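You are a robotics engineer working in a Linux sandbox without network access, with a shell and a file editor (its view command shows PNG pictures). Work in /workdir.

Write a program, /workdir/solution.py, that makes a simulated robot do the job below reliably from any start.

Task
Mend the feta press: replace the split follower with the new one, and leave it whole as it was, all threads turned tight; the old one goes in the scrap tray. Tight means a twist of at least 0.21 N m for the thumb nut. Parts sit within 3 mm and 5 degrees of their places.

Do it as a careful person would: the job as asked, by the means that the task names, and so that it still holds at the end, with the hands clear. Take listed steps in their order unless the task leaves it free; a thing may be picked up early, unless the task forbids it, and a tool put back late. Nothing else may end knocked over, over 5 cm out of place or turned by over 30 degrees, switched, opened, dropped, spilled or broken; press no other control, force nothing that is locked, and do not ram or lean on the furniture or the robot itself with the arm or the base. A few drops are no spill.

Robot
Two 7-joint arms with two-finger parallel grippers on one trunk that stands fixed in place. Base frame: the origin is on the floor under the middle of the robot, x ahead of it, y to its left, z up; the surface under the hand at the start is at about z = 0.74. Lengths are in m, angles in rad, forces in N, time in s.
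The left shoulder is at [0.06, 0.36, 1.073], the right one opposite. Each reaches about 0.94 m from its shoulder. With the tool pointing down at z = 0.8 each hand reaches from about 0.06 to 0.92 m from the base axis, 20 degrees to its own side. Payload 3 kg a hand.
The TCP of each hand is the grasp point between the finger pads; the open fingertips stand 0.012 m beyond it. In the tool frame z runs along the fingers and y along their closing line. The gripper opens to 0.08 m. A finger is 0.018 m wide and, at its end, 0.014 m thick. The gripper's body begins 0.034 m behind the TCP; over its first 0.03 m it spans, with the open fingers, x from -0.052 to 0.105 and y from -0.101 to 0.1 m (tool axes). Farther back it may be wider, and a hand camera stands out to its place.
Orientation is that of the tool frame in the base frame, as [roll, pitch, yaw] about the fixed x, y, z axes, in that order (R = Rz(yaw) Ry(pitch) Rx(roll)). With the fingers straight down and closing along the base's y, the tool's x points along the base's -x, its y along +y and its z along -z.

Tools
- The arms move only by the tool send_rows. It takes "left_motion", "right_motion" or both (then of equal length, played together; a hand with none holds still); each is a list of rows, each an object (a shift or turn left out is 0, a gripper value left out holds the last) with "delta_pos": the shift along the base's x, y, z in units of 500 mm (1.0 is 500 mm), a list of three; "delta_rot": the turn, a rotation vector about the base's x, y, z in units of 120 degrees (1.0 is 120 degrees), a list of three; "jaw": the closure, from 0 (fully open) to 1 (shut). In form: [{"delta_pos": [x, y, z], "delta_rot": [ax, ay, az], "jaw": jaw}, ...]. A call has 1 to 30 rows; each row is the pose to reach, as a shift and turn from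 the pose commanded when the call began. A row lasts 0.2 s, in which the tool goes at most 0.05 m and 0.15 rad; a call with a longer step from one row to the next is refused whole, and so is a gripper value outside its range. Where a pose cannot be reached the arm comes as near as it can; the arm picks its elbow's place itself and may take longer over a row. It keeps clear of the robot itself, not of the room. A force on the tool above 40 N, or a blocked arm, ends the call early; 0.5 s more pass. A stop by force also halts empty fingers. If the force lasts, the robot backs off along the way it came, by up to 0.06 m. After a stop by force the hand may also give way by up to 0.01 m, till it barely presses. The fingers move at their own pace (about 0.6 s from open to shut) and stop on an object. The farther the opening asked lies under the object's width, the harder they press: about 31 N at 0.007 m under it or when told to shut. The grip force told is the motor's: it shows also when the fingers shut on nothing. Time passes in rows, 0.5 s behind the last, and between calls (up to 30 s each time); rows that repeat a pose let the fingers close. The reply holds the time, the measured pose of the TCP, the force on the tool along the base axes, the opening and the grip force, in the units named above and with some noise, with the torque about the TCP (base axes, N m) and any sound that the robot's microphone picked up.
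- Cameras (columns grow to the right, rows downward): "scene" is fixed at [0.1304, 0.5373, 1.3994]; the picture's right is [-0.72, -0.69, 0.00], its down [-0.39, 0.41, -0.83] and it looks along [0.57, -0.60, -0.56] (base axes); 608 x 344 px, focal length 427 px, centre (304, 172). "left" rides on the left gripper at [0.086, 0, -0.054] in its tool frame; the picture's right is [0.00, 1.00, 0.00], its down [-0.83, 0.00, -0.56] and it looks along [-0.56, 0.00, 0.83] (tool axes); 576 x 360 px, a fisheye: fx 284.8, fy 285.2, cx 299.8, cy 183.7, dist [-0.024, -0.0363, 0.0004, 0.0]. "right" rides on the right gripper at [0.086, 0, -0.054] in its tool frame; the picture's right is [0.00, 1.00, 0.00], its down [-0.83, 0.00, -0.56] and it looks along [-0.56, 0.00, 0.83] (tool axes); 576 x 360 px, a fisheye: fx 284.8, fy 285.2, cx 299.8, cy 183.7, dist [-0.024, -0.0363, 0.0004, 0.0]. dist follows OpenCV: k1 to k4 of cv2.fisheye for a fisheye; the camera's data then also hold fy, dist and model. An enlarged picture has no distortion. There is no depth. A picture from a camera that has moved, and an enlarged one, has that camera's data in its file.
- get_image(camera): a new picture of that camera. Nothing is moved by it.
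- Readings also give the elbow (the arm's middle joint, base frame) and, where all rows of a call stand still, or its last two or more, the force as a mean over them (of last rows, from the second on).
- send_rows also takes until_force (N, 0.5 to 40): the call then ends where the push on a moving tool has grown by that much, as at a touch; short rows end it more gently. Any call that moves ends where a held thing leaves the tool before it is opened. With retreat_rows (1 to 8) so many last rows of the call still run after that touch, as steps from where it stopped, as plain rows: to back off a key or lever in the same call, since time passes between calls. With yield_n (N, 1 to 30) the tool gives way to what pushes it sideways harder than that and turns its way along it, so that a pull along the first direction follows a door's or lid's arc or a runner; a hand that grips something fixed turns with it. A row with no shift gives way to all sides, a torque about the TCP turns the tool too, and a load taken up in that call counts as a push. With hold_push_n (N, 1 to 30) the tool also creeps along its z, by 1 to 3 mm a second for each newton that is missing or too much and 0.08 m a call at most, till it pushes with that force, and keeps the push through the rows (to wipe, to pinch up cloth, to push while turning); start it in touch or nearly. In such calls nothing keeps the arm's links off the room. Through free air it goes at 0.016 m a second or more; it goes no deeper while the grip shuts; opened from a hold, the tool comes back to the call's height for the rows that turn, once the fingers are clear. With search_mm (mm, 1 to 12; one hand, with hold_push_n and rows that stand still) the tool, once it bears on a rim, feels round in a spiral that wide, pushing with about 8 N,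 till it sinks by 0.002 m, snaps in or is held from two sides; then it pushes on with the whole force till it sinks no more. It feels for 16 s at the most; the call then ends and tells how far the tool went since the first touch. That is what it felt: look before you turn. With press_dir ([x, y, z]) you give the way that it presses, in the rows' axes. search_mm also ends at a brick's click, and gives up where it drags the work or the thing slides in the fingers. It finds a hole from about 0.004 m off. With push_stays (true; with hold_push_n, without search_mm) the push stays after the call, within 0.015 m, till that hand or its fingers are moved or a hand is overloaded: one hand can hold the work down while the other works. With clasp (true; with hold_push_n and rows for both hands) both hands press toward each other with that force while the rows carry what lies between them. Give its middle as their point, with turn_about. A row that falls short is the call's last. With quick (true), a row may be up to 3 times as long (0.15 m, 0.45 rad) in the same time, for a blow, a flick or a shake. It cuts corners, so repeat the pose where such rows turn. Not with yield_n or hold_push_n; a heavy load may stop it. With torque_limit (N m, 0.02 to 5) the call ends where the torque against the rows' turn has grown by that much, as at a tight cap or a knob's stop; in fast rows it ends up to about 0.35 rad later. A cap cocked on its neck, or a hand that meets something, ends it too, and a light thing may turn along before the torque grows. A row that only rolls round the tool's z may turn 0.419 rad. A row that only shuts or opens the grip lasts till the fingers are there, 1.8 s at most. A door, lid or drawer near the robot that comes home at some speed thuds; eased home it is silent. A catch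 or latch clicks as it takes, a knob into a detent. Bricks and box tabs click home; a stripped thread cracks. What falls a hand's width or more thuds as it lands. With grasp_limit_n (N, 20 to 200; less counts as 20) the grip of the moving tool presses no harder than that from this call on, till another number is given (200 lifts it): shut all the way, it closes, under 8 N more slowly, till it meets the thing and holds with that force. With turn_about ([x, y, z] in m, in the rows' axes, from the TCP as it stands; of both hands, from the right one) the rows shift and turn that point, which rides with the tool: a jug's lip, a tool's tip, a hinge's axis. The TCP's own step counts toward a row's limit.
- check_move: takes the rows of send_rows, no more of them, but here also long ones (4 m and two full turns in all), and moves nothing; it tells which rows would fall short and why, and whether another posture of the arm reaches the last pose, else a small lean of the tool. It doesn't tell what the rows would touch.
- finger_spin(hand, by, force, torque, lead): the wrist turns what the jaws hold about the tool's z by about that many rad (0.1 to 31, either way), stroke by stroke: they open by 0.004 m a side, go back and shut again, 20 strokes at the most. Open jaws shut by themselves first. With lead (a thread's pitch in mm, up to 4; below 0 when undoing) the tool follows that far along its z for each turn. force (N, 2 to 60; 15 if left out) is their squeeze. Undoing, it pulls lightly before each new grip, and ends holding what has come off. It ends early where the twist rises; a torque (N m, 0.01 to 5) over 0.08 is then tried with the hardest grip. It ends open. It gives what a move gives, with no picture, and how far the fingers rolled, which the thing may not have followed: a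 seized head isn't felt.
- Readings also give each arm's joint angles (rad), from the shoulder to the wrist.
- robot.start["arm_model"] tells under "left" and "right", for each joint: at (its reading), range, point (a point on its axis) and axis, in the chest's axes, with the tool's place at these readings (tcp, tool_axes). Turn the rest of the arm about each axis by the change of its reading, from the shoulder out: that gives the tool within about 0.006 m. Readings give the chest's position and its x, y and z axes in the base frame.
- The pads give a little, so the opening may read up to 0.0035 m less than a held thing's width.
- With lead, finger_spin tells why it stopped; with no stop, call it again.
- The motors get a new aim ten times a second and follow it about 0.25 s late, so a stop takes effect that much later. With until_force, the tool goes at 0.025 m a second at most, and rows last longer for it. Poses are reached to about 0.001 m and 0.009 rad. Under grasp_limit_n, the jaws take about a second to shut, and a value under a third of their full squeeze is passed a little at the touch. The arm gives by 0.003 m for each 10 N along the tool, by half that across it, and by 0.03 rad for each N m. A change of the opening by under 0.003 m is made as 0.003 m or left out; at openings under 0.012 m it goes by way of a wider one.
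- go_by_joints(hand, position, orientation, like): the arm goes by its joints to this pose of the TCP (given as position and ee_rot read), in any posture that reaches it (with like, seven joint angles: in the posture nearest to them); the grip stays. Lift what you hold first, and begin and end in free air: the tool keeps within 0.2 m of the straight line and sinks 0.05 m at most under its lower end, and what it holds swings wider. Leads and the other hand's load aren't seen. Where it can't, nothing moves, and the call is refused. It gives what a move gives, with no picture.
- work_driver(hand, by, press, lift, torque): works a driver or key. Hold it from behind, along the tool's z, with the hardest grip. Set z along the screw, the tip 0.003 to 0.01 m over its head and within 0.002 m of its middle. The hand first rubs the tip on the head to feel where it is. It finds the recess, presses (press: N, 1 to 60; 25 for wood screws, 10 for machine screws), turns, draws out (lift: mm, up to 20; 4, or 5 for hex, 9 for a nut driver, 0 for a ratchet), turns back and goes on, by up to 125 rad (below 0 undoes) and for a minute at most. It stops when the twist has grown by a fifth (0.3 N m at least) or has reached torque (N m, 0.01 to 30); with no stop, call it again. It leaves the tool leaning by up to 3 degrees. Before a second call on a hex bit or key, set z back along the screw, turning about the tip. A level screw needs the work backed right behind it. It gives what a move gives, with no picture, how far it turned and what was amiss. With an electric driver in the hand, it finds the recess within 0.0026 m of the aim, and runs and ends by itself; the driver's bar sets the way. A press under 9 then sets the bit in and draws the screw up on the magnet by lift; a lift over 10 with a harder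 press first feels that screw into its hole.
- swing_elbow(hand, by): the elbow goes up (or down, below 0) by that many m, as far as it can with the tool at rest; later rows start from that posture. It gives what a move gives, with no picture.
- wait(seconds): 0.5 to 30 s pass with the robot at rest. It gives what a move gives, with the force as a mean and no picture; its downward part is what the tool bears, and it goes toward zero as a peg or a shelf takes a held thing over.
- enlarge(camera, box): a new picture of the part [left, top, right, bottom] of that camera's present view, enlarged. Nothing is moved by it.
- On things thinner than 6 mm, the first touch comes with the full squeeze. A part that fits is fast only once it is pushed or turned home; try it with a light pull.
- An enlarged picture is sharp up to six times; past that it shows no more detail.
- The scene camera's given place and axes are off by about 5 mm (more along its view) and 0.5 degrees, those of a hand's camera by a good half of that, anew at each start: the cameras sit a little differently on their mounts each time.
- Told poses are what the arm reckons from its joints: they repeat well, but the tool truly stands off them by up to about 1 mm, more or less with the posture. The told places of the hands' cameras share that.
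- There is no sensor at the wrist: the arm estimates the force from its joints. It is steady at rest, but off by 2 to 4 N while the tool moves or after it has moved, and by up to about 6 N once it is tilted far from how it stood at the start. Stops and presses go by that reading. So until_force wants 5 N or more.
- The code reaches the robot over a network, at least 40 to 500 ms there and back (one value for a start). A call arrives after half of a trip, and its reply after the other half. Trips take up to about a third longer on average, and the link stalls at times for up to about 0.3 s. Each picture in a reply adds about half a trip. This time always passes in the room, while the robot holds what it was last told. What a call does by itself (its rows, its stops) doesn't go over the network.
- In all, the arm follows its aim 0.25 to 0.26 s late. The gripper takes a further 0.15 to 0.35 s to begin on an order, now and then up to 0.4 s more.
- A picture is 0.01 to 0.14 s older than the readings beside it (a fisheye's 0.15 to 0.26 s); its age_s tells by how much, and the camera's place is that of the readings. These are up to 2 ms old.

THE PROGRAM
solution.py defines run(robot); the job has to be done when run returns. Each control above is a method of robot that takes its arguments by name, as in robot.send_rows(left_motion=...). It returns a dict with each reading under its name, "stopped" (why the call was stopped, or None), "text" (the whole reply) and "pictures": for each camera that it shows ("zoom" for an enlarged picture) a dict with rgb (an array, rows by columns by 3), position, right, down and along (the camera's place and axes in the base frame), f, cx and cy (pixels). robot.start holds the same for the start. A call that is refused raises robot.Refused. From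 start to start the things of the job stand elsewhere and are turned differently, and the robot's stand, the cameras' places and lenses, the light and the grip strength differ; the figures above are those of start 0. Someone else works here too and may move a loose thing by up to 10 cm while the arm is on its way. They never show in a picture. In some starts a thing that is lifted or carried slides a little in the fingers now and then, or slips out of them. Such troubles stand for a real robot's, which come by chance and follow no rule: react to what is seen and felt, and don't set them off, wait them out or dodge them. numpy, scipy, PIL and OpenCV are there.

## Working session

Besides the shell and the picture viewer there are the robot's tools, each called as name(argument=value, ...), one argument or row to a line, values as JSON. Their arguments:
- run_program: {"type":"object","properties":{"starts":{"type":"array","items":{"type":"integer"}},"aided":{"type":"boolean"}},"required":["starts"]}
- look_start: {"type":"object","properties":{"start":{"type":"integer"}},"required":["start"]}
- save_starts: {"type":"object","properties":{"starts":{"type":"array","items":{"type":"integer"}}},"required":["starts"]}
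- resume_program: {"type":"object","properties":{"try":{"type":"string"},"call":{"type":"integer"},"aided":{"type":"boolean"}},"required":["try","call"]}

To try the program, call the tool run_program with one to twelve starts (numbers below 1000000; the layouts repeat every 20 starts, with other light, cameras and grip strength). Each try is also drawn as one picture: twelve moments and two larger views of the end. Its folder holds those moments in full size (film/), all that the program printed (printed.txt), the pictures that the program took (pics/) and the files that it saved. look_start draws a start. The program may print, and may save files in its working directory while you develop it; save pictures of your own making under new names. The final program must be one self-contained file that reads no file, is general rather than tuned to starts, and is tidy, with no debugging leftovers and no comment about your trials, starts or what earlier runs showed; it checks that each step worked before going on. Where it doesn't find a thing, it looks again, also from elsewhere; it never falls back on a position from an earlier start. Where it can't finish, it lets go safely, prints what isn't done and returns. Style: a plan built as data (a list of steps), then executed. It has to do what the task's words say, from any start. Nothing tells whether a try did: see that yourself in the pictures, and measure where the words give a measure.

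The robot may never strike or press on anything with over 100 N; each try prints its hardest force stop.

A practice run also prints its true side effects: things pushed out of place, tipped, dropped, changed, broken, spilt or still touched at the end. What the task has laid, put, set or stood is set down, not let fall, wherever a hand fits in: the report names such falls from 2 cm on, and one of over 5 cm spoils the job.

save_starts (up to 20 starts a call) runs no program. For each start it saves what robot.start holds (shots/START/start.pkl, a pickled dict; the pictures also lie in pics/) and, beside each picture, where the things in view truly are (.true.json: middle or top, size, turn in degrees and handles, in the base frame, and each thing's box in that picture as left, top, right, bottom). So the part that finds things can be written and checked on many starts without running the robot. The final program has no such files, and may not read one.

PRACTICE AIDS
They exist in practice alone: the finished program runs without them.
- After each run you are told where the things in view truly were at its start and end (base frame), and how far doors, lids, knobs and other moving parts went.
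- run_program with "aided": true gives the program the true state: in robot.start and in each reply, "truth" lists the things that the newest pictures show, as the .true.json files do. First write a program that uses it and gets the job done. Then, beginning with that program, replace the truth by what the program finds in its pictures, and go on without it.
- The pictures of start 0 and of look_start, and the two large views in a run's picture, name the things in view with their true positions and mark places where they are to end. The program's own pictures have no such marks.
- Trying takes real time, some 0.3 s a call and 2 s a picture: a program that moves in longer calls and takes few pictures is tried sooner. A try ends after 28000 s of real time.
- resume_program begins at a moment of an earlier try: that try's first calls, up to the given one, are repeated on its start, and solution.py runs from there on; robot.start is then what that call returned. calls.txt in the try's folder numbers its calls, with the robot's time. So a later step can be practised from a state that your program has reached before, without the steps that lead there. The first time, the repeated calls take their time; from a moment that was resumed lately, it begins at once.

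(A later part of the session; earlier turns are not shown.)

```bash
cd /workdir && ls runs/017_start116 | grep -v "jpg$\|pkl$"; sed -n 112,166p runs/017_start116/log.txt | cut -c1-220; sed -n 255,294p runs/017_start116/log.txt | cut -c1-220
```

```text
calls.txt
film
film.png
log.txt
pics
printed.txt
solution.py
 174.5   #106 l n0 o0 [625.0, 23.7, 914.9] y2.95 e [0.1, -0.2, -0.1] F [1.9, 0.3, 0.2] Tz 0.17 w29.3 j7 -2.44 
 177.2   #107 l n10  [624.7, 23.5, 916.0] y0.59 e [-0.2, -0.4, 0.2] F [1.6, 0.4, 0.7] Tz 0.19 w29.3 j7 1.18 
 178.3   #108 l n0 o43 [624.6, 23.6, 916.0] y0.59 e [-0.3, -0.3, 0.2] F [0.9, 0.8, 0.5] Tz 0.2 w43.2 j7 1.18 
 181.3   #109 l n10 o43 [625.4, 23.7, 915.3] y2.94 e [0.5, -0.2, -0.5] F [0.6, 0.3, 1.7] Tz 0.06 w43.2 j7 -2.46 
 181.3  GAUGE 039_l_left_nut OK 0.80/0.71 w0.24 [624.7, 24.3, 901.4] d [0.3, 0.3, -0.0] yaw -14.6 tilt 0.5  TRUE d[0.7, 0.3, -0.6] tilt 0
 183.3   #111 l n0 o0 [625.2, 23.5, 915.5] y2.94 e [0.3, -0.4, -0.3] F [0.6, 0.6, 1.4] Tz 0.04 w29.3 j7 -2.46 
 185.9   #112 l n10  [624.6, 24.0, 916.3] y0.58 e [-0.3, 0.1, -0.2] F [-0.6, 0.3, 1.6] Tz 0.07 w29.3 j7 1.18 
 187.1   #113 l n0 o43 [624.6, 24.0, 916.3] y0.58 e [-0.3, 0.1, -0.2] F [-0.5, 0.6, 1.5] Tz 0.09 w43.2 j7 1.18 
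 188.5   #114 l n3 o43 [624.9, 24.2, 916.8] y-0.38 e [0.0, 0.3, 0.3] F [0.4, 0.9, 0.1] Tz 0.01 w43.2 j7 0.28 
 188.5  GAUGE 040_l_left_nut OK 0.80/0.68 w0.31 [624.0, 25.1, 902.7] d [-0.7, 0.9, 1.4] yaw -14.6 tilt 0.6  TRUE d[0.1, 1.1, 0.7] tilt 0
 190.6   #116 l n0 o0 [624.8, 23.8, 916.6] y-0.38 e [-0.1, -0.1, 0.1] F [0.2, 0.9, 0.0] Tz -0.07 w30.5 j7 0.29 
 193.9    steady force 0.20
 195.3   #120 l n4  [624.8, 23.9, 919.9] y-0.38 e [-0.1, -0.0, -0.6] F [0.6, 1.2, -0.8] Tz -0.08 w30.5 j7 0.29 
 198.6    steady force -0.90
 199.8   #124 l n3  [624.7, 24.0, 929.4] y-0.38 e [-0.2, 0.1, 0.3] F [-0.1, 0.3, -0.1] Tz -0.15 w30.5 j7 0.28 
 201.0   #125 l n3  [624.7, 24.1, 944.0] y-0.38 e [-0.2, 0.2, -0.1] F [1.3, 0.2, -0.6] Tz 0.05 w30.5 j7 0.28 
 201.0  GAUGE 041_l_left_nut OK 0.73/0.58 w0.31 [624.2, 24.5, 929.2] d [0.6, -0.1, -0.9] yaw -14.6 tilt 0.4 grip [0.6, 0.2, 14.8] TRUE d[0.2, 0.5, -0.8] tilt 0
 202.6   #127 l n2  [625.0, 24.0, 956.7] y-0.38 e [0.1, 0.1, -0.3] F [1.1, -0.1, -0.7] Tz 0.09 w30.5 j7 0.27 
 203.4   #128 l n1  [604.9, 38.0, 957.2] y-0.33 e [0.2, -0.3, 0.2] F [2.1, 2.7, -1.4] Tz 0.14 w30.5 j7 0.31 
 203.4 DROP left nut [604.9, 38.0, 957.2]
 203.4    HEARD ['heard: thud']
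 204.6   #129 l n0 o38 [604.5, 38.7, 957.3] y-0.33 e [-0.2, 0.4, 0.3] F [1.4, 1.4, -0.2] Tz 0.12 w38.5 j7 0.31 
 207.0 TROUBLE Trouble('the left nut has slipped from the left hand') 
 207.0 STEP recover
 209.7   #133 l n2 o43 [604.5, 38.7, 957.2] y-0.33 e [-0.2, 0.4, 0.2] F [1.5, 1.4, -0.3] Tz 0.12 w43.0 j7 0.31 
 211.1   #134 l n4  [623.5, 23.9, 962.8] y0.00 e [-0.2, -0.1, -0.2] F [1.5, 0.2, -0.2] Tz 0.17 w43.0 j7 0.62 
 211.1  GAUGE 042_l_left_nut FAIL 0.25/0.11 w0.07 [638.9, 11.5, 898.8] d [15.2, -12.5, -3.2] yaw -14.5 tilt 1.4  TRUE d[58.1, -24.6, 129.8] tilt 0
 213.7   #136 l n4 o80 [543.8, 39.2, 1015.4] y0.00 e [-0.1, 0.2, 0.4] F [0.9, 0.1, 0.3] Tz -0.06 w80.0 j7 0.62 
 213.7  GAUGE 044_l_left_nut OK 0.81/0.74 w0.31 [580.0, 36.4, 769.1] d [0.9, 0.6, 0.1] yaw -11.8 tilt 0.4  TRUE d[-1.0, 0.4, 0.1] tilt 0
 213.7  SEEK 043_l_seek_left_nut True [580.0, 36.4, 769.1] cpu 12.0
 227.2   #139 l n3  [549.4, 36.3, 963.1] y0.00 e [-0.6, -0.1, 0.1] F [1.1, 1.7, -1.2] Tz 0.07 w80.0 j7 0.65 
 227.2  GAUGE 045_l_left_nut OK 0.80/0.73 w0.30 [580.6, 36.4, 769.2] d [0.5, -0.0, 0.2] yaw -11.8 tilt 0.4  TRUE d[-0.4, 0.4, 0.2] tilt 0
 234.9   #141 l n22 o51 [570.3, 36.6, 957.8] y-2.33 e [-0.2, 0.2, 0.1] F [-0.7, 1.2, 0.8] Tz 0.17 w51.0 j7 -0.81 
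 237.9   #142 l n12  [580.6, 36.2, 955.1] y2.68 e [-0.1, -0.2, 0.1] F [0.5, 0.8, 1.6] Tz 0.04 w51.0 j7 -0.45 
 242.9   #143 l n22  [581.2, 36.6, 846.9] y2.68 e [0.5, 0.2, 0.4] F [1.2, -1.3, 3.0] Tz 0.15 w51.0 j7 -0.36 
 244.5   #144 l n5  [580.0, 36.1, 827.0] y2.68 e [-0.7, -0.3, 0.2] F [1.2, 0.7, 2.1] Tz 0.1 w51.0 j7 -0.35 
 244.5  GAUGE 046_l_left_nut OK 0.80/0.72 w0.32 [580.7, 36.8, 768.3] d [0.2, 0.5, -0.9] yaw -11.8 tilt 0.0  TRUE d[-0.3, 0.8, -0.7] tilt 0
 247.5   #146 l n10  [580.8, 36.7, 785.0] y2.68 e [0.1, -0.1, 0.2] F [0.2, 0.5, 1.0] Tz 0.18 w51.0 j7 -0.52 
 247.5  GAUGE 047_l_left_nut OK 0.69/0.59 w0.30 [580.3, 36.5, 767.5] d [-0.5, -0.3, -0.8] yaw -11.8 tilt 0.1  TRUE d[-0.7, 0.5, -1.5] tilt 0
 248.8   #148 l n2  [579.7, 36.1, 785.2] y2.68 e [-0.6, -0.4, 0.4] F [0.8, 0.5, 1.6] Tz 0.2 w51.0 j7 -0.52 
 249.8   #149 l n2  [580.8, 36.8, 784.2] y2.68 e [0.5, 0.3, -0.6] F [1.1, 0.3, 0.5] Tz 0.1 w51.0 j7 -0.52 
 250.8   #150 l n2  [579.9, 36.5, 784.9] y2.68 e [-0.4, -0.0, 0.1] F [0.6, 0.2, 0.5] Tz 0.1 w51.0 j7 -0.52 
 252.6   #151 l n0 o0 [580.2, 36.7, 784.9] y2.68 e [-0.1, 0.2, 0.1] F [1.6, 1.4, 1.2] Tz 0.02 w31.0 j7 -0.52 
 253.8   #152 l n3  [580.2, 36.7, 799.4] y2.68 e [-0.1, 0.2, -0.4] F [0.5, -0.3, -0.1] Tz 0.1 w31.0 j7 -0.52 
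 253.8  GAUGE 048_l_left_nut OK 0.63/0.49 w0.30 [580.2, 36.6, 783.1] d [-0.1, -0.1, 1.1] yaw -11.8 tilt 0.1 grip [-13.3, 0.1, 9.5] TRUE d[-0.8, 0.6, -0.9] tilt 0
 256.0   #154 l n5  [580.3, 36.1, 957.6] y2.68 e [0.0, -0.4, 0.6] F [0.5, -0.3, 0.4] Tz 0.03 w31.0 j7 -0.61 
 260.2   #155 l n18  [393.9, 190.2, 957.4] y-1.40 e [-0.4, -0.2, 0.4] F [1.7, 0.9, -1.8] Tz 0.18 w31.0 j7 -0.43 
 262.0   #156 l n6  [394.6, 190.4, 787.7] y-1.40 e [0.3, 0.0, 0.2] F [2.3, 1.8, -1.1] Tz 0.26 w31.0 j7 -0.13 
 262.0  GAUGE 049_l_left_nut OK 0.62/0.55 w0.30 [394.3, 190.3, 771.0] d [-0.9, 2.3, -0.5] yaw 114.5 tilt 9.0 grip [-12.0, -0.4, 11.6] TRUE d[0.0, 0.5, -1.1] tilt 10
 264.2   #158 l n6  [395.5, 188.4, 766.1] y-1.40 e [0.2, 0.3, 0.0] F [0.5, 0.4, -0.8] Tz 0.0 w31.0 j7 -0.10 
 266.1   #159 l n7  [395.1, 188.3, 757.5] y-1.40 e [0.0, 0.0, 0.0] F [0.1, 0.7, 0.1] Tz 0.05 w31.0 j7 -0.09 STOP stopped in row 7 (left hand): the force on the tool changed by as much as was asked; the commanded pose now
 267.3   #160 l n0 o47 [395.1, 188.4, 757.4] y-1.40 e [0.0, 0.1, -0.1] F [0.2, 1.1, 0.2] Tz 0.05 w47.0 j7 -0.09 
 268.7   #161 l n4  [395.0, 187.9, 799.6] y-1.40 e [-0.1, -0.4, 0.1] F [0.1, 1.6, -0.3] Tz 0.04 w47.0 j7 -0.15 
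 268.7  GAUGE 050_l_left_nut OK 0.79/0.70 w0.31 [395.1, 186.3, 738.9] d [0.5, -1.8, -1.9] yaw 114.8 tilt 0.8  TRUE d[0.0, 0.4, -1.1] tilt 0
 268.7 STEP take_off left nut
 411.4   #252 r n4  [577.5, -123.1, 920.8] y2.64 e [0.6, 0.2, -0.6] F [1.8, 1.1, -2.4] Tz 0.03 w30.7 j7 -1.90 
 414.7    steady force -2.47
 415.9   #256 r n3  [577.4, -123.0, 930.7] y2.64 e [0.5, 0.3, -0.3] F [0.6, 0.7, -1.0] Tz 0.04 w30.7 j7 -1.91 
 417.1   #257 r n3  [577.4, -122.9, 945.7] y2.64 e [0.5, 0.4, -0.3] F [0.9, 1.3, -1.1] Tz -0.03 w30.7 j7 -1.94 
 417.1  GAUGE 066_r_right_nut OK 0.67/0.50 w0.30 [576.1, -123.1, 930.7] d [-0.5, -0.7, 0.3] yaw -14.6 tilt 0.6 grip [-1.0, 0.8, 15.0] TRUE d[-0.9, -0.1, -0.3] tilt 0
 418.6   #259 r n2  [576.8, -122.7, 957.1] y2.64 e [-0.1, 0.6, 0.1] F [0.4, 1.0, -0.1] Tz 0.07 w30.7 j7 -1.95 
 419.4   #260 r n1  [577.1, -122.8, 956.3] y2.50 e [0.4, 0.7, -0.7] F [0.4, 0.5, -0.4] Tz 0.06 w30.7 j7 -1.83 
 419.4 DROP right nut [577.1, -122.8, 956.3]
 420.9   #261 r n0 o39 [577.0, -122.7, 956.4] y2.50 e [0.3, 0.8, -0.6] F [0.4, 0.5, 0.2] Tz 0.06 w38.7 j7 -1.83 
 423.2 TROUBLE Trouble('the right nut has slipped from the right hand') 
 423.2 STEP recover
 425.9   #265 r n2 o43 [577.0, -122.7, 956.4] y2.50 e [0.3, 0.8, -0.6] F [0.4, 0.5, 0.1] Tz 0.05 w43.0 j7 -1.83 
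 430.3   #266 r n19  [577.2, -120.4, 962.7] y0.00 e [0.2, 0.3, -0.3] F [2.6, 1.4, 1.4] Tz 0.13 w43.0 j7 0.55 
 430.3  GAUGE 067_r_right_nut OK 0.80/0.69 w0.28 [576.2, -122.8, 902.8] d [-0.8, -2.1, 0.8] yaw -14.6 tilt 0.7  TRUE d[-1.7, 0.2, 0.8] tilt 0
 430.3 STEP take_off right nut
 432.3   #268 r n2 o51 [576.4, -122.6, 958.3] y-0.00 e [0.0, 0.2, -0.5] F [3.0, 1.3, 1.4] Tz 0.14 w51.0 j7 0.55 
 432.3  GAUGE 068_r_right_nut OK 0.81/0.70 w0.28 [576.1, -122.6, 902.9] d [-0.1, 0.2, 0.1] yaw -14.6 tilt 0.8  TRUE d[-1.8, 0.4, 0.9] tilt 0
 435.2   #270 r n10  [576.0, -121.7, 916.9] y-0.00 e [-0.3, 0.9, 0.0] F [1.4, 0.0, 1.4] Tz 0.22 w51.0 j7 0.60 
 435.2  GAUGE 069_r_right_nut OK 0.78/0.64 w0.35 [575.8, -122.8, 902.3] d [-0.3, -0.2, -0.5] yaw -14.6 tilt 0.6  TRUE d[-2.1, 0.2, 0.3] tilt 0
 436.6   #272 r n2  [576.2, -121.7, 915.8] y-0.00 e [0.3, 1.1, -0.5] F [1.7, 0.0, 1.4] Tz 0.17 w51.0 j7 0.60 
 437.6   #273 r n2  [575.7, -123.3, 916.8] y-0.00 e [-0.2, -0.5, 0.5] F [1.3, 0.0, 0.7] Tz 0.12 w51.0 j7 0.60 
 439.0   #274 r n1 o43 [575.6, -123.2, 916.6] y0.39 e [-0.3, -0.4, 0.3] F [2.8, -0.6, 0.4] Tz -0.04 w43.0 j7 0.23 
 439.0  GAUGE 070_r_right_nut OK 0.73/0.61 w0.33 [575.9, -122.9, 902.7] d [0.1, -0.1, 0.4] yaw -14.6 tilt 0.7  TRUE d[-2.0, 0.1, 0.7] tilt 0
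 441.0   #276 r n0 o0 [575.9, -123.7, 916.6] y0.39 e [-0.0, -0.9, 0.3] F [2.9, -0.2, 0.5] Tz -0.33 w29.5 j7 0.24 
 444.3    steady force 0.53
 445.7   #280 r n4  [575.7, -123.6, 920.6] y0.39 e [-0.2, -0.8, 0.3] F [2.4, -1.0, -0.9] Tz -0.05 w29.3 j7 0.23 
 449.0    steady force -0.97
 450.2   #284 r n3  [575.8, -123.5, 928.9] y0.39 e [-0.1, -0.7, 0.2] F [1.7, -1.5, -1.5] Tz 0.09 w29.3 j7 0.22 
 451.4   #285 r n3  [575.5, -123.5, 944.1] y0.39 e [-0.4, -0.7, 0.4] F [1.6, 0.0, -1.0] Tz 0.02 w29.3 j7 0.20 
 451.4  GAUGE 071_r_right_nut OK 0.69/0.52 w0.34 [576.1, -122.4, 929.4] d [0.3, 1.0, -0.8] yaw -14.0 tilt 0.6 grip [-1.0, 0.8, 14.7] TRUE d[-0.9, 0.7, -0.6] tilt 0
 452.9   #287 r n2  [576.2, -123.0, 957.3] y0.39 e [0.3, -0.2, 0.3] F [1.3, 0.3, -1.0] Tz 0.04 w29.3 j7 0.18 
 455.1   #288 r n8  [401.4, -292.8, 956.9] y-0.00 e [-0.3, -0.7, -0.1] F [2.6, 1.8, -0.1] Tz 0.11 w29.0 j7 -0.04 
 457.0   #289 r n6  [401.0, -292.3, 785.2] y-0.00 e [-0.7, -0.2, 0.5] F [0.6, 2.3, 1.0] Tz 0.06 w29.0 j7 0.64 
 457.0  GAUGE 072_r_right_nut OK 0.72/0.52 w0.36 [401.3, -292.2, 768.1] d [-0.7, -0.7, -2.4] yaw -36.2 tilt 0.7 grip [-0.3, 0.2, 17.1] TRUE d[-1.6, -0.1, 0.1] tilt 0
 458.9   #291 r n5  [402.1, -292.1, 764.9] y-0.00 e [-0.3, -0.6, -0.3] F [0.2, 0.4, 0.0] Tz 0.19 w29.0 j7 0.75 
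 460.8   #292 r n7  [402.3, -291.8, 756.8] y-0.00 e [0.0, 0.0, 0.0] F [0.5, 0.5, 0.1] Tz 0.25 w29.0 j7 0.79 STOP stopped in row 7 (right hand): the force on the tool changed by as much as was asked; the commanded pose no
 462.0   #293 r n0 o47 [402.3, -291.8, 756.8] y-0.00 e [0.0, 0.0, 0.0] F [0.7, 0.2, 0.0] Tz 0.25 w47.0 j7 0.79 
 463.4   #294 r n4  [402.5, -291.6, 799.0] y-0.00 e [0.2, 0.2, 0.2] F [1.7, 1.2, 0.2] Tz 0.08 w47.0 j7 0.54 
 463.4  GAUGE 073_r_right_nut OK 0.82/0.73 w0.28 [402.8, -291.1, 740.1] d [0.2, 0.5, 0.4] yaw -36.2 tilt 0.6  TRUE d[-1.1, 0.8, 0.1] tilt 0
 463.4 STEP take_off right spacer
```

```bash
cd /workdir && sed -n 745,782p runs/017_start116/log.txt | cut -c1-220; sed -n 858,965p runs/017_start116/log.txt | cut -c1-220
```

```text
1168.1   #727 r n2  [403.1, -290.4, 754.3] y-0.00 e [0.2, 1.0, 0.2] F [2.7, 1.2, -0.3] Tz 0.13 w51.2 j7 0.97 
1169.8   #728 r n0 o0 [403.1, -290.4, 753.9] y-0.00 e [0.2, 1.0, -0.2] F [2.5, 1.2, 0.3] Tz 0.17 w29.3 j7 0.98 
1171.0   #729 r n3  [403.3, -290.4, 768.7] y-0.00 e [0.4, 1.0, -0.4] F [2.1, 0.1, -1.5] Tz -0.09 w29.3 j7 0.88 
1171.0  GAUGE 229_r_right_nut OK 0.75/0.54 w0.35 [402.9, -290.3, 755.4] d [-0.1, 0.2, 0.5] yaw -36.1 tilt 0.8 grip [0.4, 0.2, 13.3] TRUE d[-1.0, -0.3, 0.4] tilt 1
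1173.4   #731 r n6  [403.1, -290.9, 957.1] y-0.00 e [0.2, 0.5, 0.1] F [0.5, 2.5, -1.2] Tz 0.04 w29.3 j7 -0.17 
1175.0   #732 r n4  [498.8, -198.3, 956.9] y-0.00 e [0.7, 0.7, -0.1] F [2.1, 0.5, -0.8] Tz 0.09 w29.3 j7 0.23 
1175.0 DROP right nut [498.8, -198.3, 956.9]
1175.0    HEARD ['heard: thud']
1176.5   #733 r n0 o37 [498.7, -198.4, 957.0] y-0.00 e [0.6, 0.6, -0.0] F [2.1, 0.5, -0.1] Tz 0.1 w37.2 j7 0.23 
1178.8 TROUBLE Trouble('the right nut has slipped from the right hand') 
1178.8 STEP recover
1181.7   #737 r n2 o43 [498.7, -198.4, 957.0] y-0.00 e [0.6, 0.6, -0.0] F [2.1, 0.6, -0.1] Tz 0.1 w42.5 j7 0.23 
1183.9   #738 r n4 o80 [438.2, -197.7, 1014.9] y0.00 e [-0.1, 0.6, -0.1] F [1.9, 0.2, -0.5] Tz 0.08 w79.5 j7 0.04 
1183.9  GAUGE 231_r_right_nut OK 0.80/0.72 w0.31 [498.0, -198.5, 749.1] d [1.4, 1.0, 0.1] yaw -36.0 tilt 0.2  TRUE d[-2.0, -0.4, 0.1] tilt 0
1183.9  SEEK 230_r_seek_right_nut True [498.0, -198.5, 749.1] cpu 9.8
1195.2   #741 r n3  [468.4, -198.1, 963.1] y0.00 e [0.4, 0.3, 0.1] F [1.7, 2.2, -0.3] Tz 0.1 w79.5 j7 0.12 
1195.2  GAUGE 232_r_right_nut OK 0.80/0.68 w0.32 [498.3, -198.3, 749.1] d [0.3, 0.2, 0.1] yaw -36.0 tilt 0.3  TRUE d[-1.7, -0.2, 0.1] tilt 0
1200.0   #743 r n6 o51 [498.9, -197.8, 954.5] y0.60 e [0.6, 0.4, -0.5] F [2.6, 0.5, 0.5] Tz 0.07 w51.5 j7 -0.33 
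1205.0   #744 r n22  [498.6, -197.7, 844.4] y0.60 e [0.3, 0.5, -0.7] F [1.6, 1.8, -0.1] Tz 0.05 w51.5 j7 0.10 
1207.4   #745 r n9  [498.5, -197.5, 804.7] y0.60 e [0.2, 0.7, -0.4] F [2.1, 1.3, 0.7] Tz 0.18 w51.5 j7 0.22 
1207.4  GAUGE 233_r_right_nut OK 0.80/0.69 w0.34 [498.2, -198.2, 749.1] d [-0.1, 0.1, -0.0] yaw -36.0 tilt 0.7  TRUE d[-1.7, -0.1, 0.1] tilt 0
1210.6   #747 r n10  [498.8, -197.4, 762.8] y0.60 e [0.4, 0.7, -0.3] F [1.6, 1.4, 1.6] Tz 0.19 w51.5 j7 0.32 
1210.6  GAUGE 234_r_right_nut OK 0.80/0.69 w0.33 [498.0, -198.6, 749.0] d [-0.2, -0.4, -0.2] yaw -36.0 tilt 0.7  TRUE d[-1.9, -0.6, -0.0] tilt 0
1211.9   #749 r n2  [498.8, -197.5, 762.9] y0.60 e [0.7, 1.0, -0.1] F [1.6, 1.5, 1.6] Tz 0.19 w51.5 j7 0.32 
1212.9   #750 r n2  [498.1, -198.9, 763.1] y0.60 e [-0.0, -0.4, 0.1] F [2.1, 2.3, 0.7] Tz 0.15 w51.5 j7 0.31 
1214.6   #751 r n0 o0 [497.9, -198.9, 763.0] y0.60 e [-0.2, -0.4, 0.0] F [2.4, 2.1, 0.8] Tz 0.14 w30.5 j7 0.31 
1215.8   #752 r n3  [498.0, -198.9, 777.8] y0.60 e [-0.1, -0.4, -0.2] F [2.4, 1.4, 0.3] Tz -0.04 w30.5 j7 0.28 
1215.8  GAUGE 235_r_right_nut OK 0.73/0.46 w0.33 [497.6, -197.8, 763.4] d [-0.6, 1.0, -0.3] yaw -36.0 tilt 0.6 grip [-0.2, 1.1, 14.4] TRUE d[-1.3, 0.2, -0.6] tilt 0
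1218.8   #754 r n6  [498.0, -199.1, 956.4] y0.60 e [-0.1, -0.6, -0.6] F [0.5, 1.5, -1.6] Tz 0.22 w29.3 j7 -0.38 
1220.7   #755 r n6  [401.9, -295.4, 956.3] y-0.00 e [-0.6, -0.6, -0.7] F [1.6, 1.9, 0.4] Tz 0.16 w29.3 j7 -0.24 
1223.0   #756 r n6  [402.1, -294.9, 783.9] y-0.00 e [-0.4, -0.1, -0.6] F [2.3, 1.3, 0.7] Tz 0.2 w29.3 j7 0.89 
1223.0  GAUGE 236_r_right_nut OK 0.73/0.57 w0.35 [402.8, -294.6, 769.7] d [0.4, -0.8, 0.1] yaw -70.4 tilt 0.4 grip [-0.6, 0.2, 14.2] TRUE d[-1.1, 0.4, -0.3] tilt 0
1225.1   #758 r n6  [401.7, -294.3, 761.8] y-0.00 e [-0.4, -0.3, -0.5] F [2.1, 1.8, 0.7] Tz 0.17 w29.3 j7 1.05 
1227.0   #759 r n7  [401.5, -294.3, 754.2] y-0.00 e [0.0, 0.0, 0.0] F [2.4, 0.7, 2.2] Tz 0.22 w29.3 j7 1.10 STOP stopped in row 6 (right hand): the force on the tool changed by as much as was asked; the commanded pose no
1228.0   #760 r n0 o47 [401.5, -294.3, 754.2] y-0.00 e [0.0, 0.0, 0.0] F [3.0, 0.9, 1.4] Tz 0.24 w47.3 j7 1.10 
1229.4   #761 r n4  [401.9, -294.3, 795.8] y-0.00 e [0.4, 0.0, -0.4] F [1.8, 0.9, 0.0] Tz 0.05 w47.3 j7 0.79 
1229.4  GAUGE 237_r_right_nut OK 0.82/0.73 w0.27 [402.1, -293.8, 740.0] d [-0.1, 0.2, 0.0] yaw -70.3 tilt 0.6  TRUE d[-0.9, 0.3, -0.0] tilt 0
1229.4 STEP run_down right nut 0.0
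1351.0   #837 l n2  [394.1, 186.8, 754.0] y0.00 e [-0.3, -0.1, -0.1] F [0.6, -0.8, -0.2] Tz 0.2 w51.0 j7 -0.53 
1352.7   #838 l n0 o0 [394.1, 186.8, 753.8] y0.00 e [-0.3, -0.1, -0.3] F [0.7, -0.7, 0.0] Tz 0.19 w31.2 j7 -0.53 
1353.9   #839 l n3  [394.2, 187.4, 768.9] y0.00 e [-0.2, 0.5, -0.2] F [0.4, -1.6, -0.5] Tz 0.12 w31.2 j7 -0.50 
1353.9  GAUGE 257_l_left_nut OK 0.72/0.60 w0.31 [395.1, 187.9, 754.9] d [0.7, 0.6, -0.3] yaw 114.8 tilt 0.4 grip [-0.9, 0.5, 14.0] TRUE d[0.1, -0.1, -0.1] tilt 0
1356.0   #841 l n6  [394.1, 187.2, 957.2] y0.00 e [-0.3, 0.3, 0.2] F [-0.7, -1.5, -0.4] Tz 0.16 w31.2 j7 -0.20 
1357.0   #842 l n2  [437.8, 154.5, 957.1] y0.00 e [-0.1, 0.0, 0.1] F [0.0, 0.6, -0.1] Tz 0.03 w31.2 j7 -0.15 
1357.0 DROP left nut [437.8, 154.5, 957.1]
1357.0    HEARD ['heard: thud']
1358.2   #843 l n0 o39 [437.6, 154.5, 957.0] y0.00 e [-0.3, 0.0, -0.0] F [0.2, 0.5, 0.8] Tz 0.02 w39.3 j7 -0.15 
1360.8 TROUBLE Trouble('the left nut has slipped from the left hand') 
1360.8 STEP recover
1363.7   #847 l n2 o43 [437.6, 154.5, 957.0] y0.00 e [-0.3, 0.0, -0.0] F [0.1, 0.1, 0.7] Tz 0.04 w43.0 j7 -0.15 
1365.9   #848 l n4 o80 [378.4, 154.9, 1014.9] y0.00 e [-0.1, -0.1, -0.1] F [0.0, -1.7, -0.4] Tz 0.18 w80.0 j7 -0.09 
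1365.9  GAUGE 259_l_left_nut OK 0.81/0.70 w0.30 [398.7, 159.7, 756.1] d [2.6, 1.0, 16.1] yaw -180.0 tilt 179.7  TRUE d[-1.3, -0.2, 0.1] tilt 180
1365.9  SEEK 258_l_seek_left_nut True [398.7, 159.7, 756.1] cpu 10.5
1377.9   #851 l n3  [368.4, 159.4, 962.9] y0.00 e [-0.3, -0.4, -0.1] F [-0.1, -0.3, -0.1] Tz 0.11 w80.0 j7 -0.12 
1377.9  GAUGE 260_l_left_nut OK 0.81/0.71 w0.31 [399.1, 160.0, 756.1] d [0.3, 0.2, 16.1] yaw 180.0 tilt 179.4  TRUE d[-0.8, -0.0, 0.1] tilt 180
1385.5   #853 l n22 o51 [396.2, 160.2, 955.8] y-2.22 e [-0.5, 0.3, 0.1] F [1.3, -0.3, 1.2] Tz 0.04 w51.0 j7 -1.65 
1386.8   #854 l n3  [399.3, 160.7, 955.3] y-2.50 e [0.1, 0.7, 0.3] F [0.2, 0.8, 1.1] Tz -0.08 w51.0 j7 -1.77 
1391.8   #855 l n22  [398.9, 160.0, 847.0] y-2.50 e [-0.3, 0.0, -0.3] F [1.2, 2.1, -0.2] Tz -0.15 w51.0 j7 -1.56 
1394.6   #856 l n11  [398.8, 160.2, 797.9] y-2.50 e [-0.4, 0.2, -0.4] F [0.3, 1.4, 0.7] Tz -0.03 w51.0 j7 -1.52 
1394.6  GAUGE 261_l_left_nut OK 0.78/0.64 w0.32 [399.2, 159.6, 755.0] d [0.2, -0.4, -1.1] yaw 180.0 tilt 179.5  TRUE d[-0.7, -0.4, -1.0] tilt 180
1397.5   #858 l n10  [399.2, 159.8, 756.2] y-2.50 e [-0.1, 0.3, -0.1] F [-0.3, 1.2, 0.9] Tz -0.05 w51.0 j7 -1.45 
1397.5  GAUGE 262_l_left_nut OK 0.76/0.66 w0.31 [398.8, 159.5, 755.0] d [-0.5, -0.2, -0.0] yaw 180.0 tilt 179.6  TRUE d[-1.2, -0.6, -1.0] tilt 180
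1398.9   #860 l n2  [398.1, 159.1, 756.3] y-2.50 e [-0.7, -0.3, -0.0] F [-0.1, 1.1, 0.8] Tz -0.08 w51.0 j7 -1.45 
1399.9   #861 l n2  [399.3, 159.6, 756.2] y-2.50 e [0.5, 0.2, -0.1] F [-0.2, 0.8, 0.7] Tz -0.01 w51.0 j7 -1.45 
1401.6   #862 l n0 o0 [399.2, 159.6, 756.2] y-2.50 e [0.4, 0.2, -0.1] F [-0.5, 0.8, 0.7] Tz -0.04 w31.0 j7 -1.45 
1402.8   #863 l n3  [398.9, 160.5, 770.9] y-2.50 e [0.1, 1.1, -0.4] F [-0.2, 1.0, -1.4] Tz -0.05 w31.0 j7 -1.47 
1402.8  GAUGE 263_l_left_nut OK 0.71/0.61 w0.31 [398.0, 160.7, 768.9] d [-0.5, 0.4, -0.8] yaw 179.9 tilt 179.6 grip [-1.8, -0.7, 1.0] TRUE d[-0.9, -0.3, -2.1] tilt 180
1405.0   #865 l n6  [398.2, 160.0, 956.6] y-2.50 e [-0.6, 0.6, -0.4] F [1.5, -0.1, -0.3] Tz 0.03 w31.0 j7 -1.76 
1410.0   #866 l n22  [394.2, 179.6, 957.0] y-0.32 e [0.2, 0.1, -0.0] F [1.0, 0.7, -0.4] Tz 0.09 w31.0 j7 -0.35 
1411.8   #867 l n6  [393.4, 184.7, 957.2] y-0.00 e [0.6, 0.6, 0.2] F [-1.3, -2.3, 0.0] Tz 0.18 w31.0 j7 -0.30 
1413.6   #868 l n6  [393.0, 185.4, 789.3] y-0.00 e [0.2, 1.3, -0.4] F [-0.3, 0.8, 0.3] Tz 0.0 w31.0 j7 -0.59 
1413.6  GAUGE 264_l_left_nut OK 0.73/0.57 w0.28 [393.2, 185.8, 788.2] d [-1.9, 1.1, -1.0] yaw -67.0 tilt 108.6 grip [0.3, 0.4, 1.1] TRUE d[0.8, 0.8, -0.3] tilt 108
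1415.7   #870 l n6  [395.2, 183.3, 768.8] y-0.00 e [0.5, 0.3, 0.0] F [2.0, 1.3, 0.2] Tz 0.01 w31.0 j7 -0.60 
1417.8   #871 l n7  [394.8, 183.5, 760.8] y-0.00 e [0.0, 0.0, 0.0] F [3.3, 0.8, 0.3] Tz -0.04 w31.0 j7 -0.61 STOP stopped in row 7 (left hand): the force on the tool changed by as much as was asked; the commanded pose no
1419.0   #872 l n0 o47 [394.8, 183.5, 760.8] y-0.00 e [0.0, 0.0, 0.0] F [3.4, 0.7, 0.0] Tz -0.02 w47.0 j7 -0.61 
1420.4   #873 l n4  [394.8, 183.1, 802.9] y-0.00 e [0.0, -0.4, 0.1] F [0.4, 0.0, 0.4] Tz 0.13 w47.0 j7 -0.57 
1420.4 TROUBLE Trouble('the left nut is not yet seen to stand upright') 
1420.4 STEP recover
1423.3   #875 l n5 o47 [394.7, 183.6, 954.9] y-0.00 e [-0.1, 0.1, -0.1] F [-0.9, -1.2, 1.9] Tz 0.1 w47.0 j7 -0.31 
1425.5   #876 l n5 o80 [334.6, 183.8, 1015.2] y0.00 e [-0.4, -0.1, 0.2] F [-1.2, 0.0, 0.2] Tz 0.04 w80.0 j7 -0.15 
1425.5  GAUGE 266_l_left_nut OK 0.68/0.60 w0.37 [386.8, 178.1, 756.0] d [-11.0, 0.7, 16.0] yaw 2.0 tilt 89.1  TRUE d[-2.2, 0.4, 1.1] tilt 90
1425.5  SEEK 265_l_seek_left_nut True [386.8, 178.1, 756.0] cpu 15.7
1442.8   #879 l n3  [364.8, 178.9, 962.9] y0.00 e [0.0, 0.5, -0.1] F [0.9, 0.7, -0.5] Tz 0.1 w80.0 j7 -0.20 
1442.8  GAUGE 267_l_left_nut OK 0.67/0.57 w0.35 [387.4, 178.1, 756.0] d [-7.3, -0.4, 16.0] yaw 1.3 tilt 89.1  TRUE d[-1.6, 0.3, 1.1] tilt 90
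1447.1   #881 l n5 o51 [401.7, 178.5, 954.8] y0.03 e [0.3, -0.0, -0.2] F [0.9, 0.2, 0.7] Tz 0.25 w51.0 j7 -0.13 
1452.2   #882 l n22  [401.0, 179.0, 847.0] y0.03 e [-0.4, 0.5, -0.3] F [0.2, -0.1, -0.1] Tz 0.14 w51.0 j7 -0.23 
1455.0   #883 l n11  [401.2, 178.4, 798.0] y0.03 e [-0.2, -0.1, -0.3] F [0.1, -1.5, 0.4] Tz 0.04 w51.0 j7 -0.28 
1455.0  GAUGE 268_l_left_nut OK 0.66/0.52 w0.34 [388.7, 178.5, 754.6] d [1.2, 0.4, -1.4] yaw 1.6 tilt 88.9  TRUE d[-0.4, 0.8, -0.2] tilt 90
1457.9   #885 l n10  [402.6, 179.3, 756.4] y0.04 e [-0.0, 0.3, 0.1] F [0.3, 0.0, 0.8] Tz 0.2 w51.0 j7 -0.32 
1457.9  GAUGE 269_l_left_nut OK 0.69/0.51 w0.43 [388.8, 178.6, 754.0] d [0.1, 0.2, -0.7] yaw 1.9 tilt 88.7  TRUE d[-0.2, 1.0, -0.9] tilt 90
1459.3   #887 l n2  [402.6, 179.4, 756.4] y0.04 e [-0.2, 0.1, 0.1] F [0.4, 0.1, 0.9] Tz 0.15 w51.0 j7 -0.31 
1460.7   #888 l n0 o0 [402.6, 179.2, 756.4] y0.04 e [-0.2, -0.1, 0.1] F [0.5, -0.1, 1.3] Tz 0.15 w29.0 j7 -0.31 
1461.9   #889 l n3  [402.4, 179.5, 770.9] y0.04 e [-0.4, 0.2, -0.4] F [0.0, 0.3, -1.3] Tz 0.09 w29.0 j7 -0.30 
1461.9  GAUGE 270_l_left_nut OK 0.63/0.41 w0.41 [388.4, 179.6, 768.5] d [-0.2, 0.7, 0.1] yaw 4.8 tilt 88.7 grip [11.2, 0.8, 8.8] TRUE d[0.3, 1.0, -0.3] tilt 90
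1464.2   #891 l n6  [402.2, 179.9, 956.4] y0.04 e [-0.6, 0.6, -0.6] F [-1.1, -0.4, -0.9] Tz 0.14 w29.3 j7 -0.12 
1466.6   #892 l n9  [401.3, 183.0, 957.0] y0.00 e [0.1, 0.3, -0.0] F [0.2, -0.3, 0.8] Tz 0.01 w29.0 j7 -0.29 
1468.4   #893 l n6  [400.6, 183.1, 787.3] y0.00 e [-0.6, 0.4, -0.5] F [-0.5, 0.4, -0.5] Tz -0.02 w29.0 j7 -0.69 
1468.4  GAUGE 271_l_left_nut OK 0.66/0.46 w0.40 [393.8, 183.8, 774.7] d [-0.6, 0.1, 0.2] yaw 0.1 tilt 34.7 grip [11.6, 0.9, 8.4] TRUE d[0.3, 0.9, -0.7] tilt 36
1470.6   #895 l n6  [401.3, 182.5, 765.1] y0.01 e [-0.4, -0.1, -0.6] F [-0.3, 0.4, 0.1] Tz 0.07 w29.0 j7 -0.71 
1472.6   #896 l n7  [401.7, 183.1, 756.9] y0.01 e [0.0, 0.0, 0.0] F [-0.4, -0.4, 1.0] Tz 0.14 w29.0 j7 -0.72 STOP stopped in row 7 (left hand): the force on the tool changed by as much as was asked; the commanded pose no
1473.8   #897 l n0 o47 [401.7, 183.2, 756.9] y0.01 e [0.0, 0.1, 0.0] F [-0.2, -0.8, 0.9] Tz 0.14 w47.0 j7 -0.72 
1475.2   #898 l n4  [402.2, 183.3, 799.1] y0.01 e [0.5, 0.2, 0.2] F [0.6, 0.4, 1.6] Tz 0.04 w47.0 j7 -0.67 
1475.2 TROUBLE Trouble('the left nut is not yet seen to stand upright') 
1475.2 STEP recover
1478.1   #900 l n5 o47 [401.8, 183.4, 954.9] y0.01 e [0.1, 0.3, -0.1] F [0.3, -0.4, 1.0] Tz 0.0 w47.0 j7 -0.29 
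1480.3   #901 l n5 o80 [334.9, 184.1, 1015.1] y0.00 e [0.0, 0.2, 0.1] F [-1.2, -0.5, 0.4] Tz 0.13 w80.0 j7 -0.10 
1480.3  GAUGE 273_l_left_nut OK 0.74/0.65 w0.30 [391.6, 183.4, 740.2] d [1.4, 1.2, 0.2] yaw 0.1 tilt 0.2  TRUE d[-0.4, 0.4, 0.2] tilt 0
1480.3  SEEK 272_l_seek_left_nut True [391.6, 183.4, 740.2] cpu 11.0
1492.9   #904 l n3  [361.0, 183.4, 963.5] y0.00 e [-0.6, -0.0, 0.5] F [-0.9, 1.0, -1.1] Tz 0.09 w80.0 j7 -0.15 
1492.9  GAUGE 274_l_left_nut OK 0.75/0.63 w0.29 [392.2, 183.4, 740.2] d [0.6, -0.0, 0.2] yaw 0.1 tilt 0.2  TRUE d[0.2, 0.4, 0.2] tilt 0
1497.7   #906 l n2 o51 [392.1, 183.2, 954.8] y0.00 e [-0.1, -0.3, -0.2] F [-0.1, -0.6, 0.1] Tz 0.06 w51.0 j7 -0.17 
1502.7   #907 l n22  [392.4, 183.3, 845.9] y0.00 e [0.2, -0.2, 0.1] F [-0.7, 1.1, 0.6] Tz -0.12 w51.0 j7 -0.29 
1505.6   #908 l n11  [392.3, 183.2, 796.4] y0.00 e [0.1, -0.3, 0.2] F [-2.1, 0.1, 1.3] Tz 0.07 w51.0 j7 -0.41 
1505.6  GAUGE 275_l_left_nut OK 0.75/0.63 w0.28 [391.8, 183.7, 740.4] d [-0.4, 0.3, 0.2] yaw 0.1 tilt 0.8  TRUE d[-0.1, 0.7, 0.4] tilt 0
1508.5   #910 l n10  [391.8, 183.2, 754.6] y0.00 e [-0.2, -0.5, 0.2] F [0.2, -1.2, 0.5] Tz 0.04 w51.0 j7 -0.52 
1508.5  GAUGE 276_l_left_nut OK 0.80/0.67 w0.30 [391.6, 183.7, 739.9] d [-0.2, -0.0, -0.4] yaw 0.1 tilt 0.7  TRUE d[-0.3, 0.7, -0.1] tilt 0
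1509.8   #912 l n2  [391.8, 183.2, 754.7] y0.00 e [0.1, -0.5, 0.8] F [0.1, -1.2, 0.4] Tz 0.03 w51.0 j7 -0.52 
1511.8   #913 l n0 o0 [391.8, 183.2, 754.5] y0.00 e [0.1, -0.5, 0.6] F [-0.2, -1.1, 0.5] Tz 0.01 w29.3 j7 -0.52 
1513.0   #914 l n3  [392.3, 183.7, 769.0] y0.00 e [0.6, 0.0, 0.1] F [1.0, 0.3, -0.7] Tz 0.11 w29.3 j7 -0.48 
1513.0  GAUGE 277_l_left_nut OK 0.69/0.52 w0.30 [392.7, 184.2, 754.4] d [0.6, 0.5, 0.0] yaw 0.1 tilt 0.2 grip [-0.3, 0.5, 14.6] TRUE d[-0.3, 0.2, -0.6] tilt 0
1514.5   #916 l n2  [394.8, 182.8, 784.6] y0.00 e [0.2, -0.1, -0.0] F [1.6, -0.1, 0.1] Tz 0.11 w29.0 j7 -0.44 
1514.5  GAUGE 278_l_left_nut OK 0.71/0.45 w0.31 [395.0, 183.4, 766.5] d [-0.2, 0.1, -3.5] yaw 0.1 tilt 0.8 grip [-0.1, 0.6, 18.1] TRUE d[0.1, 0.4, -0.5] tilt 0
1516.4   #918 l n5  [394.5, 182.4, 766.3] y0.00 e [-0.3, -0.4, 0.1] F [1.3, 0.7, 0.7] Tz 0.18 w29.0 j7 -0.48 
1518.5   #919 l n7  [394.4, 182.0, 757.8] y-0.00 e [0.0, 0.0, 0.0] F [-1.3, 0.4, -0.8] Tz -0.01 w29.0 j7 -0.50 STOP stopped in row 7 (left hand): the force on the tool changed by as much as was asked; the commanded pose 
1519.7   #920 l n0 o47 [394.4, 182.0, 757.8] y-0.00 e [0.0, 0.0, 0.0] F [-0.6, 0.2, -1.0] Tz -0.02 w47.0 j7 -0.50 
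1521.1   #921 l n4  [394.8, 181.8, 800.0] y-0.00 e [0.4, -0.2, 0.2] F [0.1, -1.2, 1.2] Tz 0.11 w47.0 j7 -0.40 
1521.1  GAUGE 279_l_left_nut OK 0.76/0.66 w0.28 [394.3, 182.5, 740.4] d [-0.3, -0.1, 0.7] yaw 0.0 tilt 0.9  TRUE d[-0.6, 0.5, 0.4] tilt 0
1521.1 STEP run_down left nut 0.0012
1524.4   #923 l n2 o51 [394.3, 182.7, 796.2] y0.00 e [-0.2, 0.2, -0.2] F [-0.2, -1.5, 0.3] Tz -0.02 w51.0 j7 -0.41 
1524.4  GAUGE 280_l_left_nut OK 0.76/0.66 w0.28 [394.3, 182.6, 740.5] d [-0.0, 0.1, 0.1] yaw 0.0 tilt 0.8  TRUE d[-0.6, 0.6, 0.5] tilt 0
1527.4   #925 l n10  [394.4, 182.7, 755.0] y0.00 e [-0.1, 0.1, 0.5] F [0.6, -1.1, 0.6] Tz 0.03 w51.0 j7 -0.51 
1527.4  GAUGE 281_l_left_nut OK 0.78/0.65 w0.30 [394.0, 182.4, 740.1] d [-0.3, -0.2, -0.4] yaw 0.0 tilt 0.8  TRUE d[-0.9, 0.4, 0.1] tilt 0
1528.7   #927 l n2  [394.6, 182.8, 754.0] y0.00 e [0.4, 0.4, -0.1] F [0.6, -1.3, 0.8] Tz 0.16 w51.0 j7 -0.52 
1530.4   #928 l n0 o0 [394.5, 182.6, 754.0] y0.00 e [0.3, 0.2, -0.1] F [0.5, -1.4, 0.6] Tz 0.15 w29.3 j7 -0.52 
1531.6   #929 l n3  [394.3, 183.0, 769.1] y0.00 e [0.1, 0.6, 0.0] F [0.3, 0.4, 0.0] Tz 0.11 w29.3 j7 -0.48 
1531.6  GAUGE 282_l_left_nut OK 0.69/0.47 w0.32 [393.7, 183.3, 755.2] d [-0.1, 0.4, -0.0] yaw 0.0 tilt 0.6 grip [0.7, 0.3, 13.9] TRUE d[-1.3, 0.3, 0.2] tilt 0
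1533.8   #931 l n6  [394.3, 182.8, 956.5] y0.00 e [0.1, 0.4, -0.5] F [-1.8, -0.4, 0.4] Tz 0.14 w29.3 j7 -0.16 
1536.0   #932 l n8  [620.3, 18.1, 956.8] y0.00 e [0.0, -0.2, -0.2] F [-0.2, -0.1, -0.4] Tz 0.13 w29.3 j7 0.06 
1537.0   #933 l n2  [620.5, 18.8, 943.3] y0.00 e [0.2, 0.5, 0.3] F [0.4, -1.7, -0.7] Tz 0.05 w29.3 j7 0.05 
1537.0  GAUGE 283_l_left_stud OK 0.75/0.63 w0.05 [623.7, 18.7, 907.0] d [3.4, 0.4, 0.0] yaw -17.4 tilt 0.0  
1537.0  GAUGE 284_l_left_nut OK 0.75/0.56 w0.31 [620.6, 18.9, 929.4] d [0.7, -0.3, -0.0] yaw 0.0 tilt 0.6 grip [-0.1, 0.1, 13.9] TRUE d[-0.3, 0.9, 0.4] tilt 0
1538.7   #936 l n2  [623.8, 18.6, 924.4] y0.00 e [0.2, 0.0, 0.4] F [0.3, 0.5, 0.0] Tz 0.04 w29.3 j7 0.04 
1541.0   #937 l n10  [623.2, 18.4, 920.6] y-0.00 e [0.0, 0.0, 0.0] F [0.1, 0.3, 0.6] Tz 0.09 w29.3 j7 0.04 STOP stopped in row 8 (left hand): the force on the tool changed by as much as was asked; the commanded pose now 
1542.0   #938 l n2  [623.8, 18.6, 924.3] y-0.00 e [0.6, 0.2, 0.3] F [0.9, -0.4, -1.3] Tz 0.0 w29.3 j7 0.04 
1542.0  GAUGE 285_l_left_nut OK 0.75/0.54 w0.31 [624.2, 19.2, 910.2] d [0.3, 0.5, -0.2] yaw 0.0 tilt 0.4 grip [-0.4, 0.6, 14.1] TRUE d[0.2, 0.2, 0.2] tilt 0
1543.2   #940 l n2  [622.7, 18.3, 924.1] y0.00 e [0.6, 0.2, -0.1] F [0.8, -0.6, -1.6] Tz 0.06 w29.3 j7 0.04 
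```

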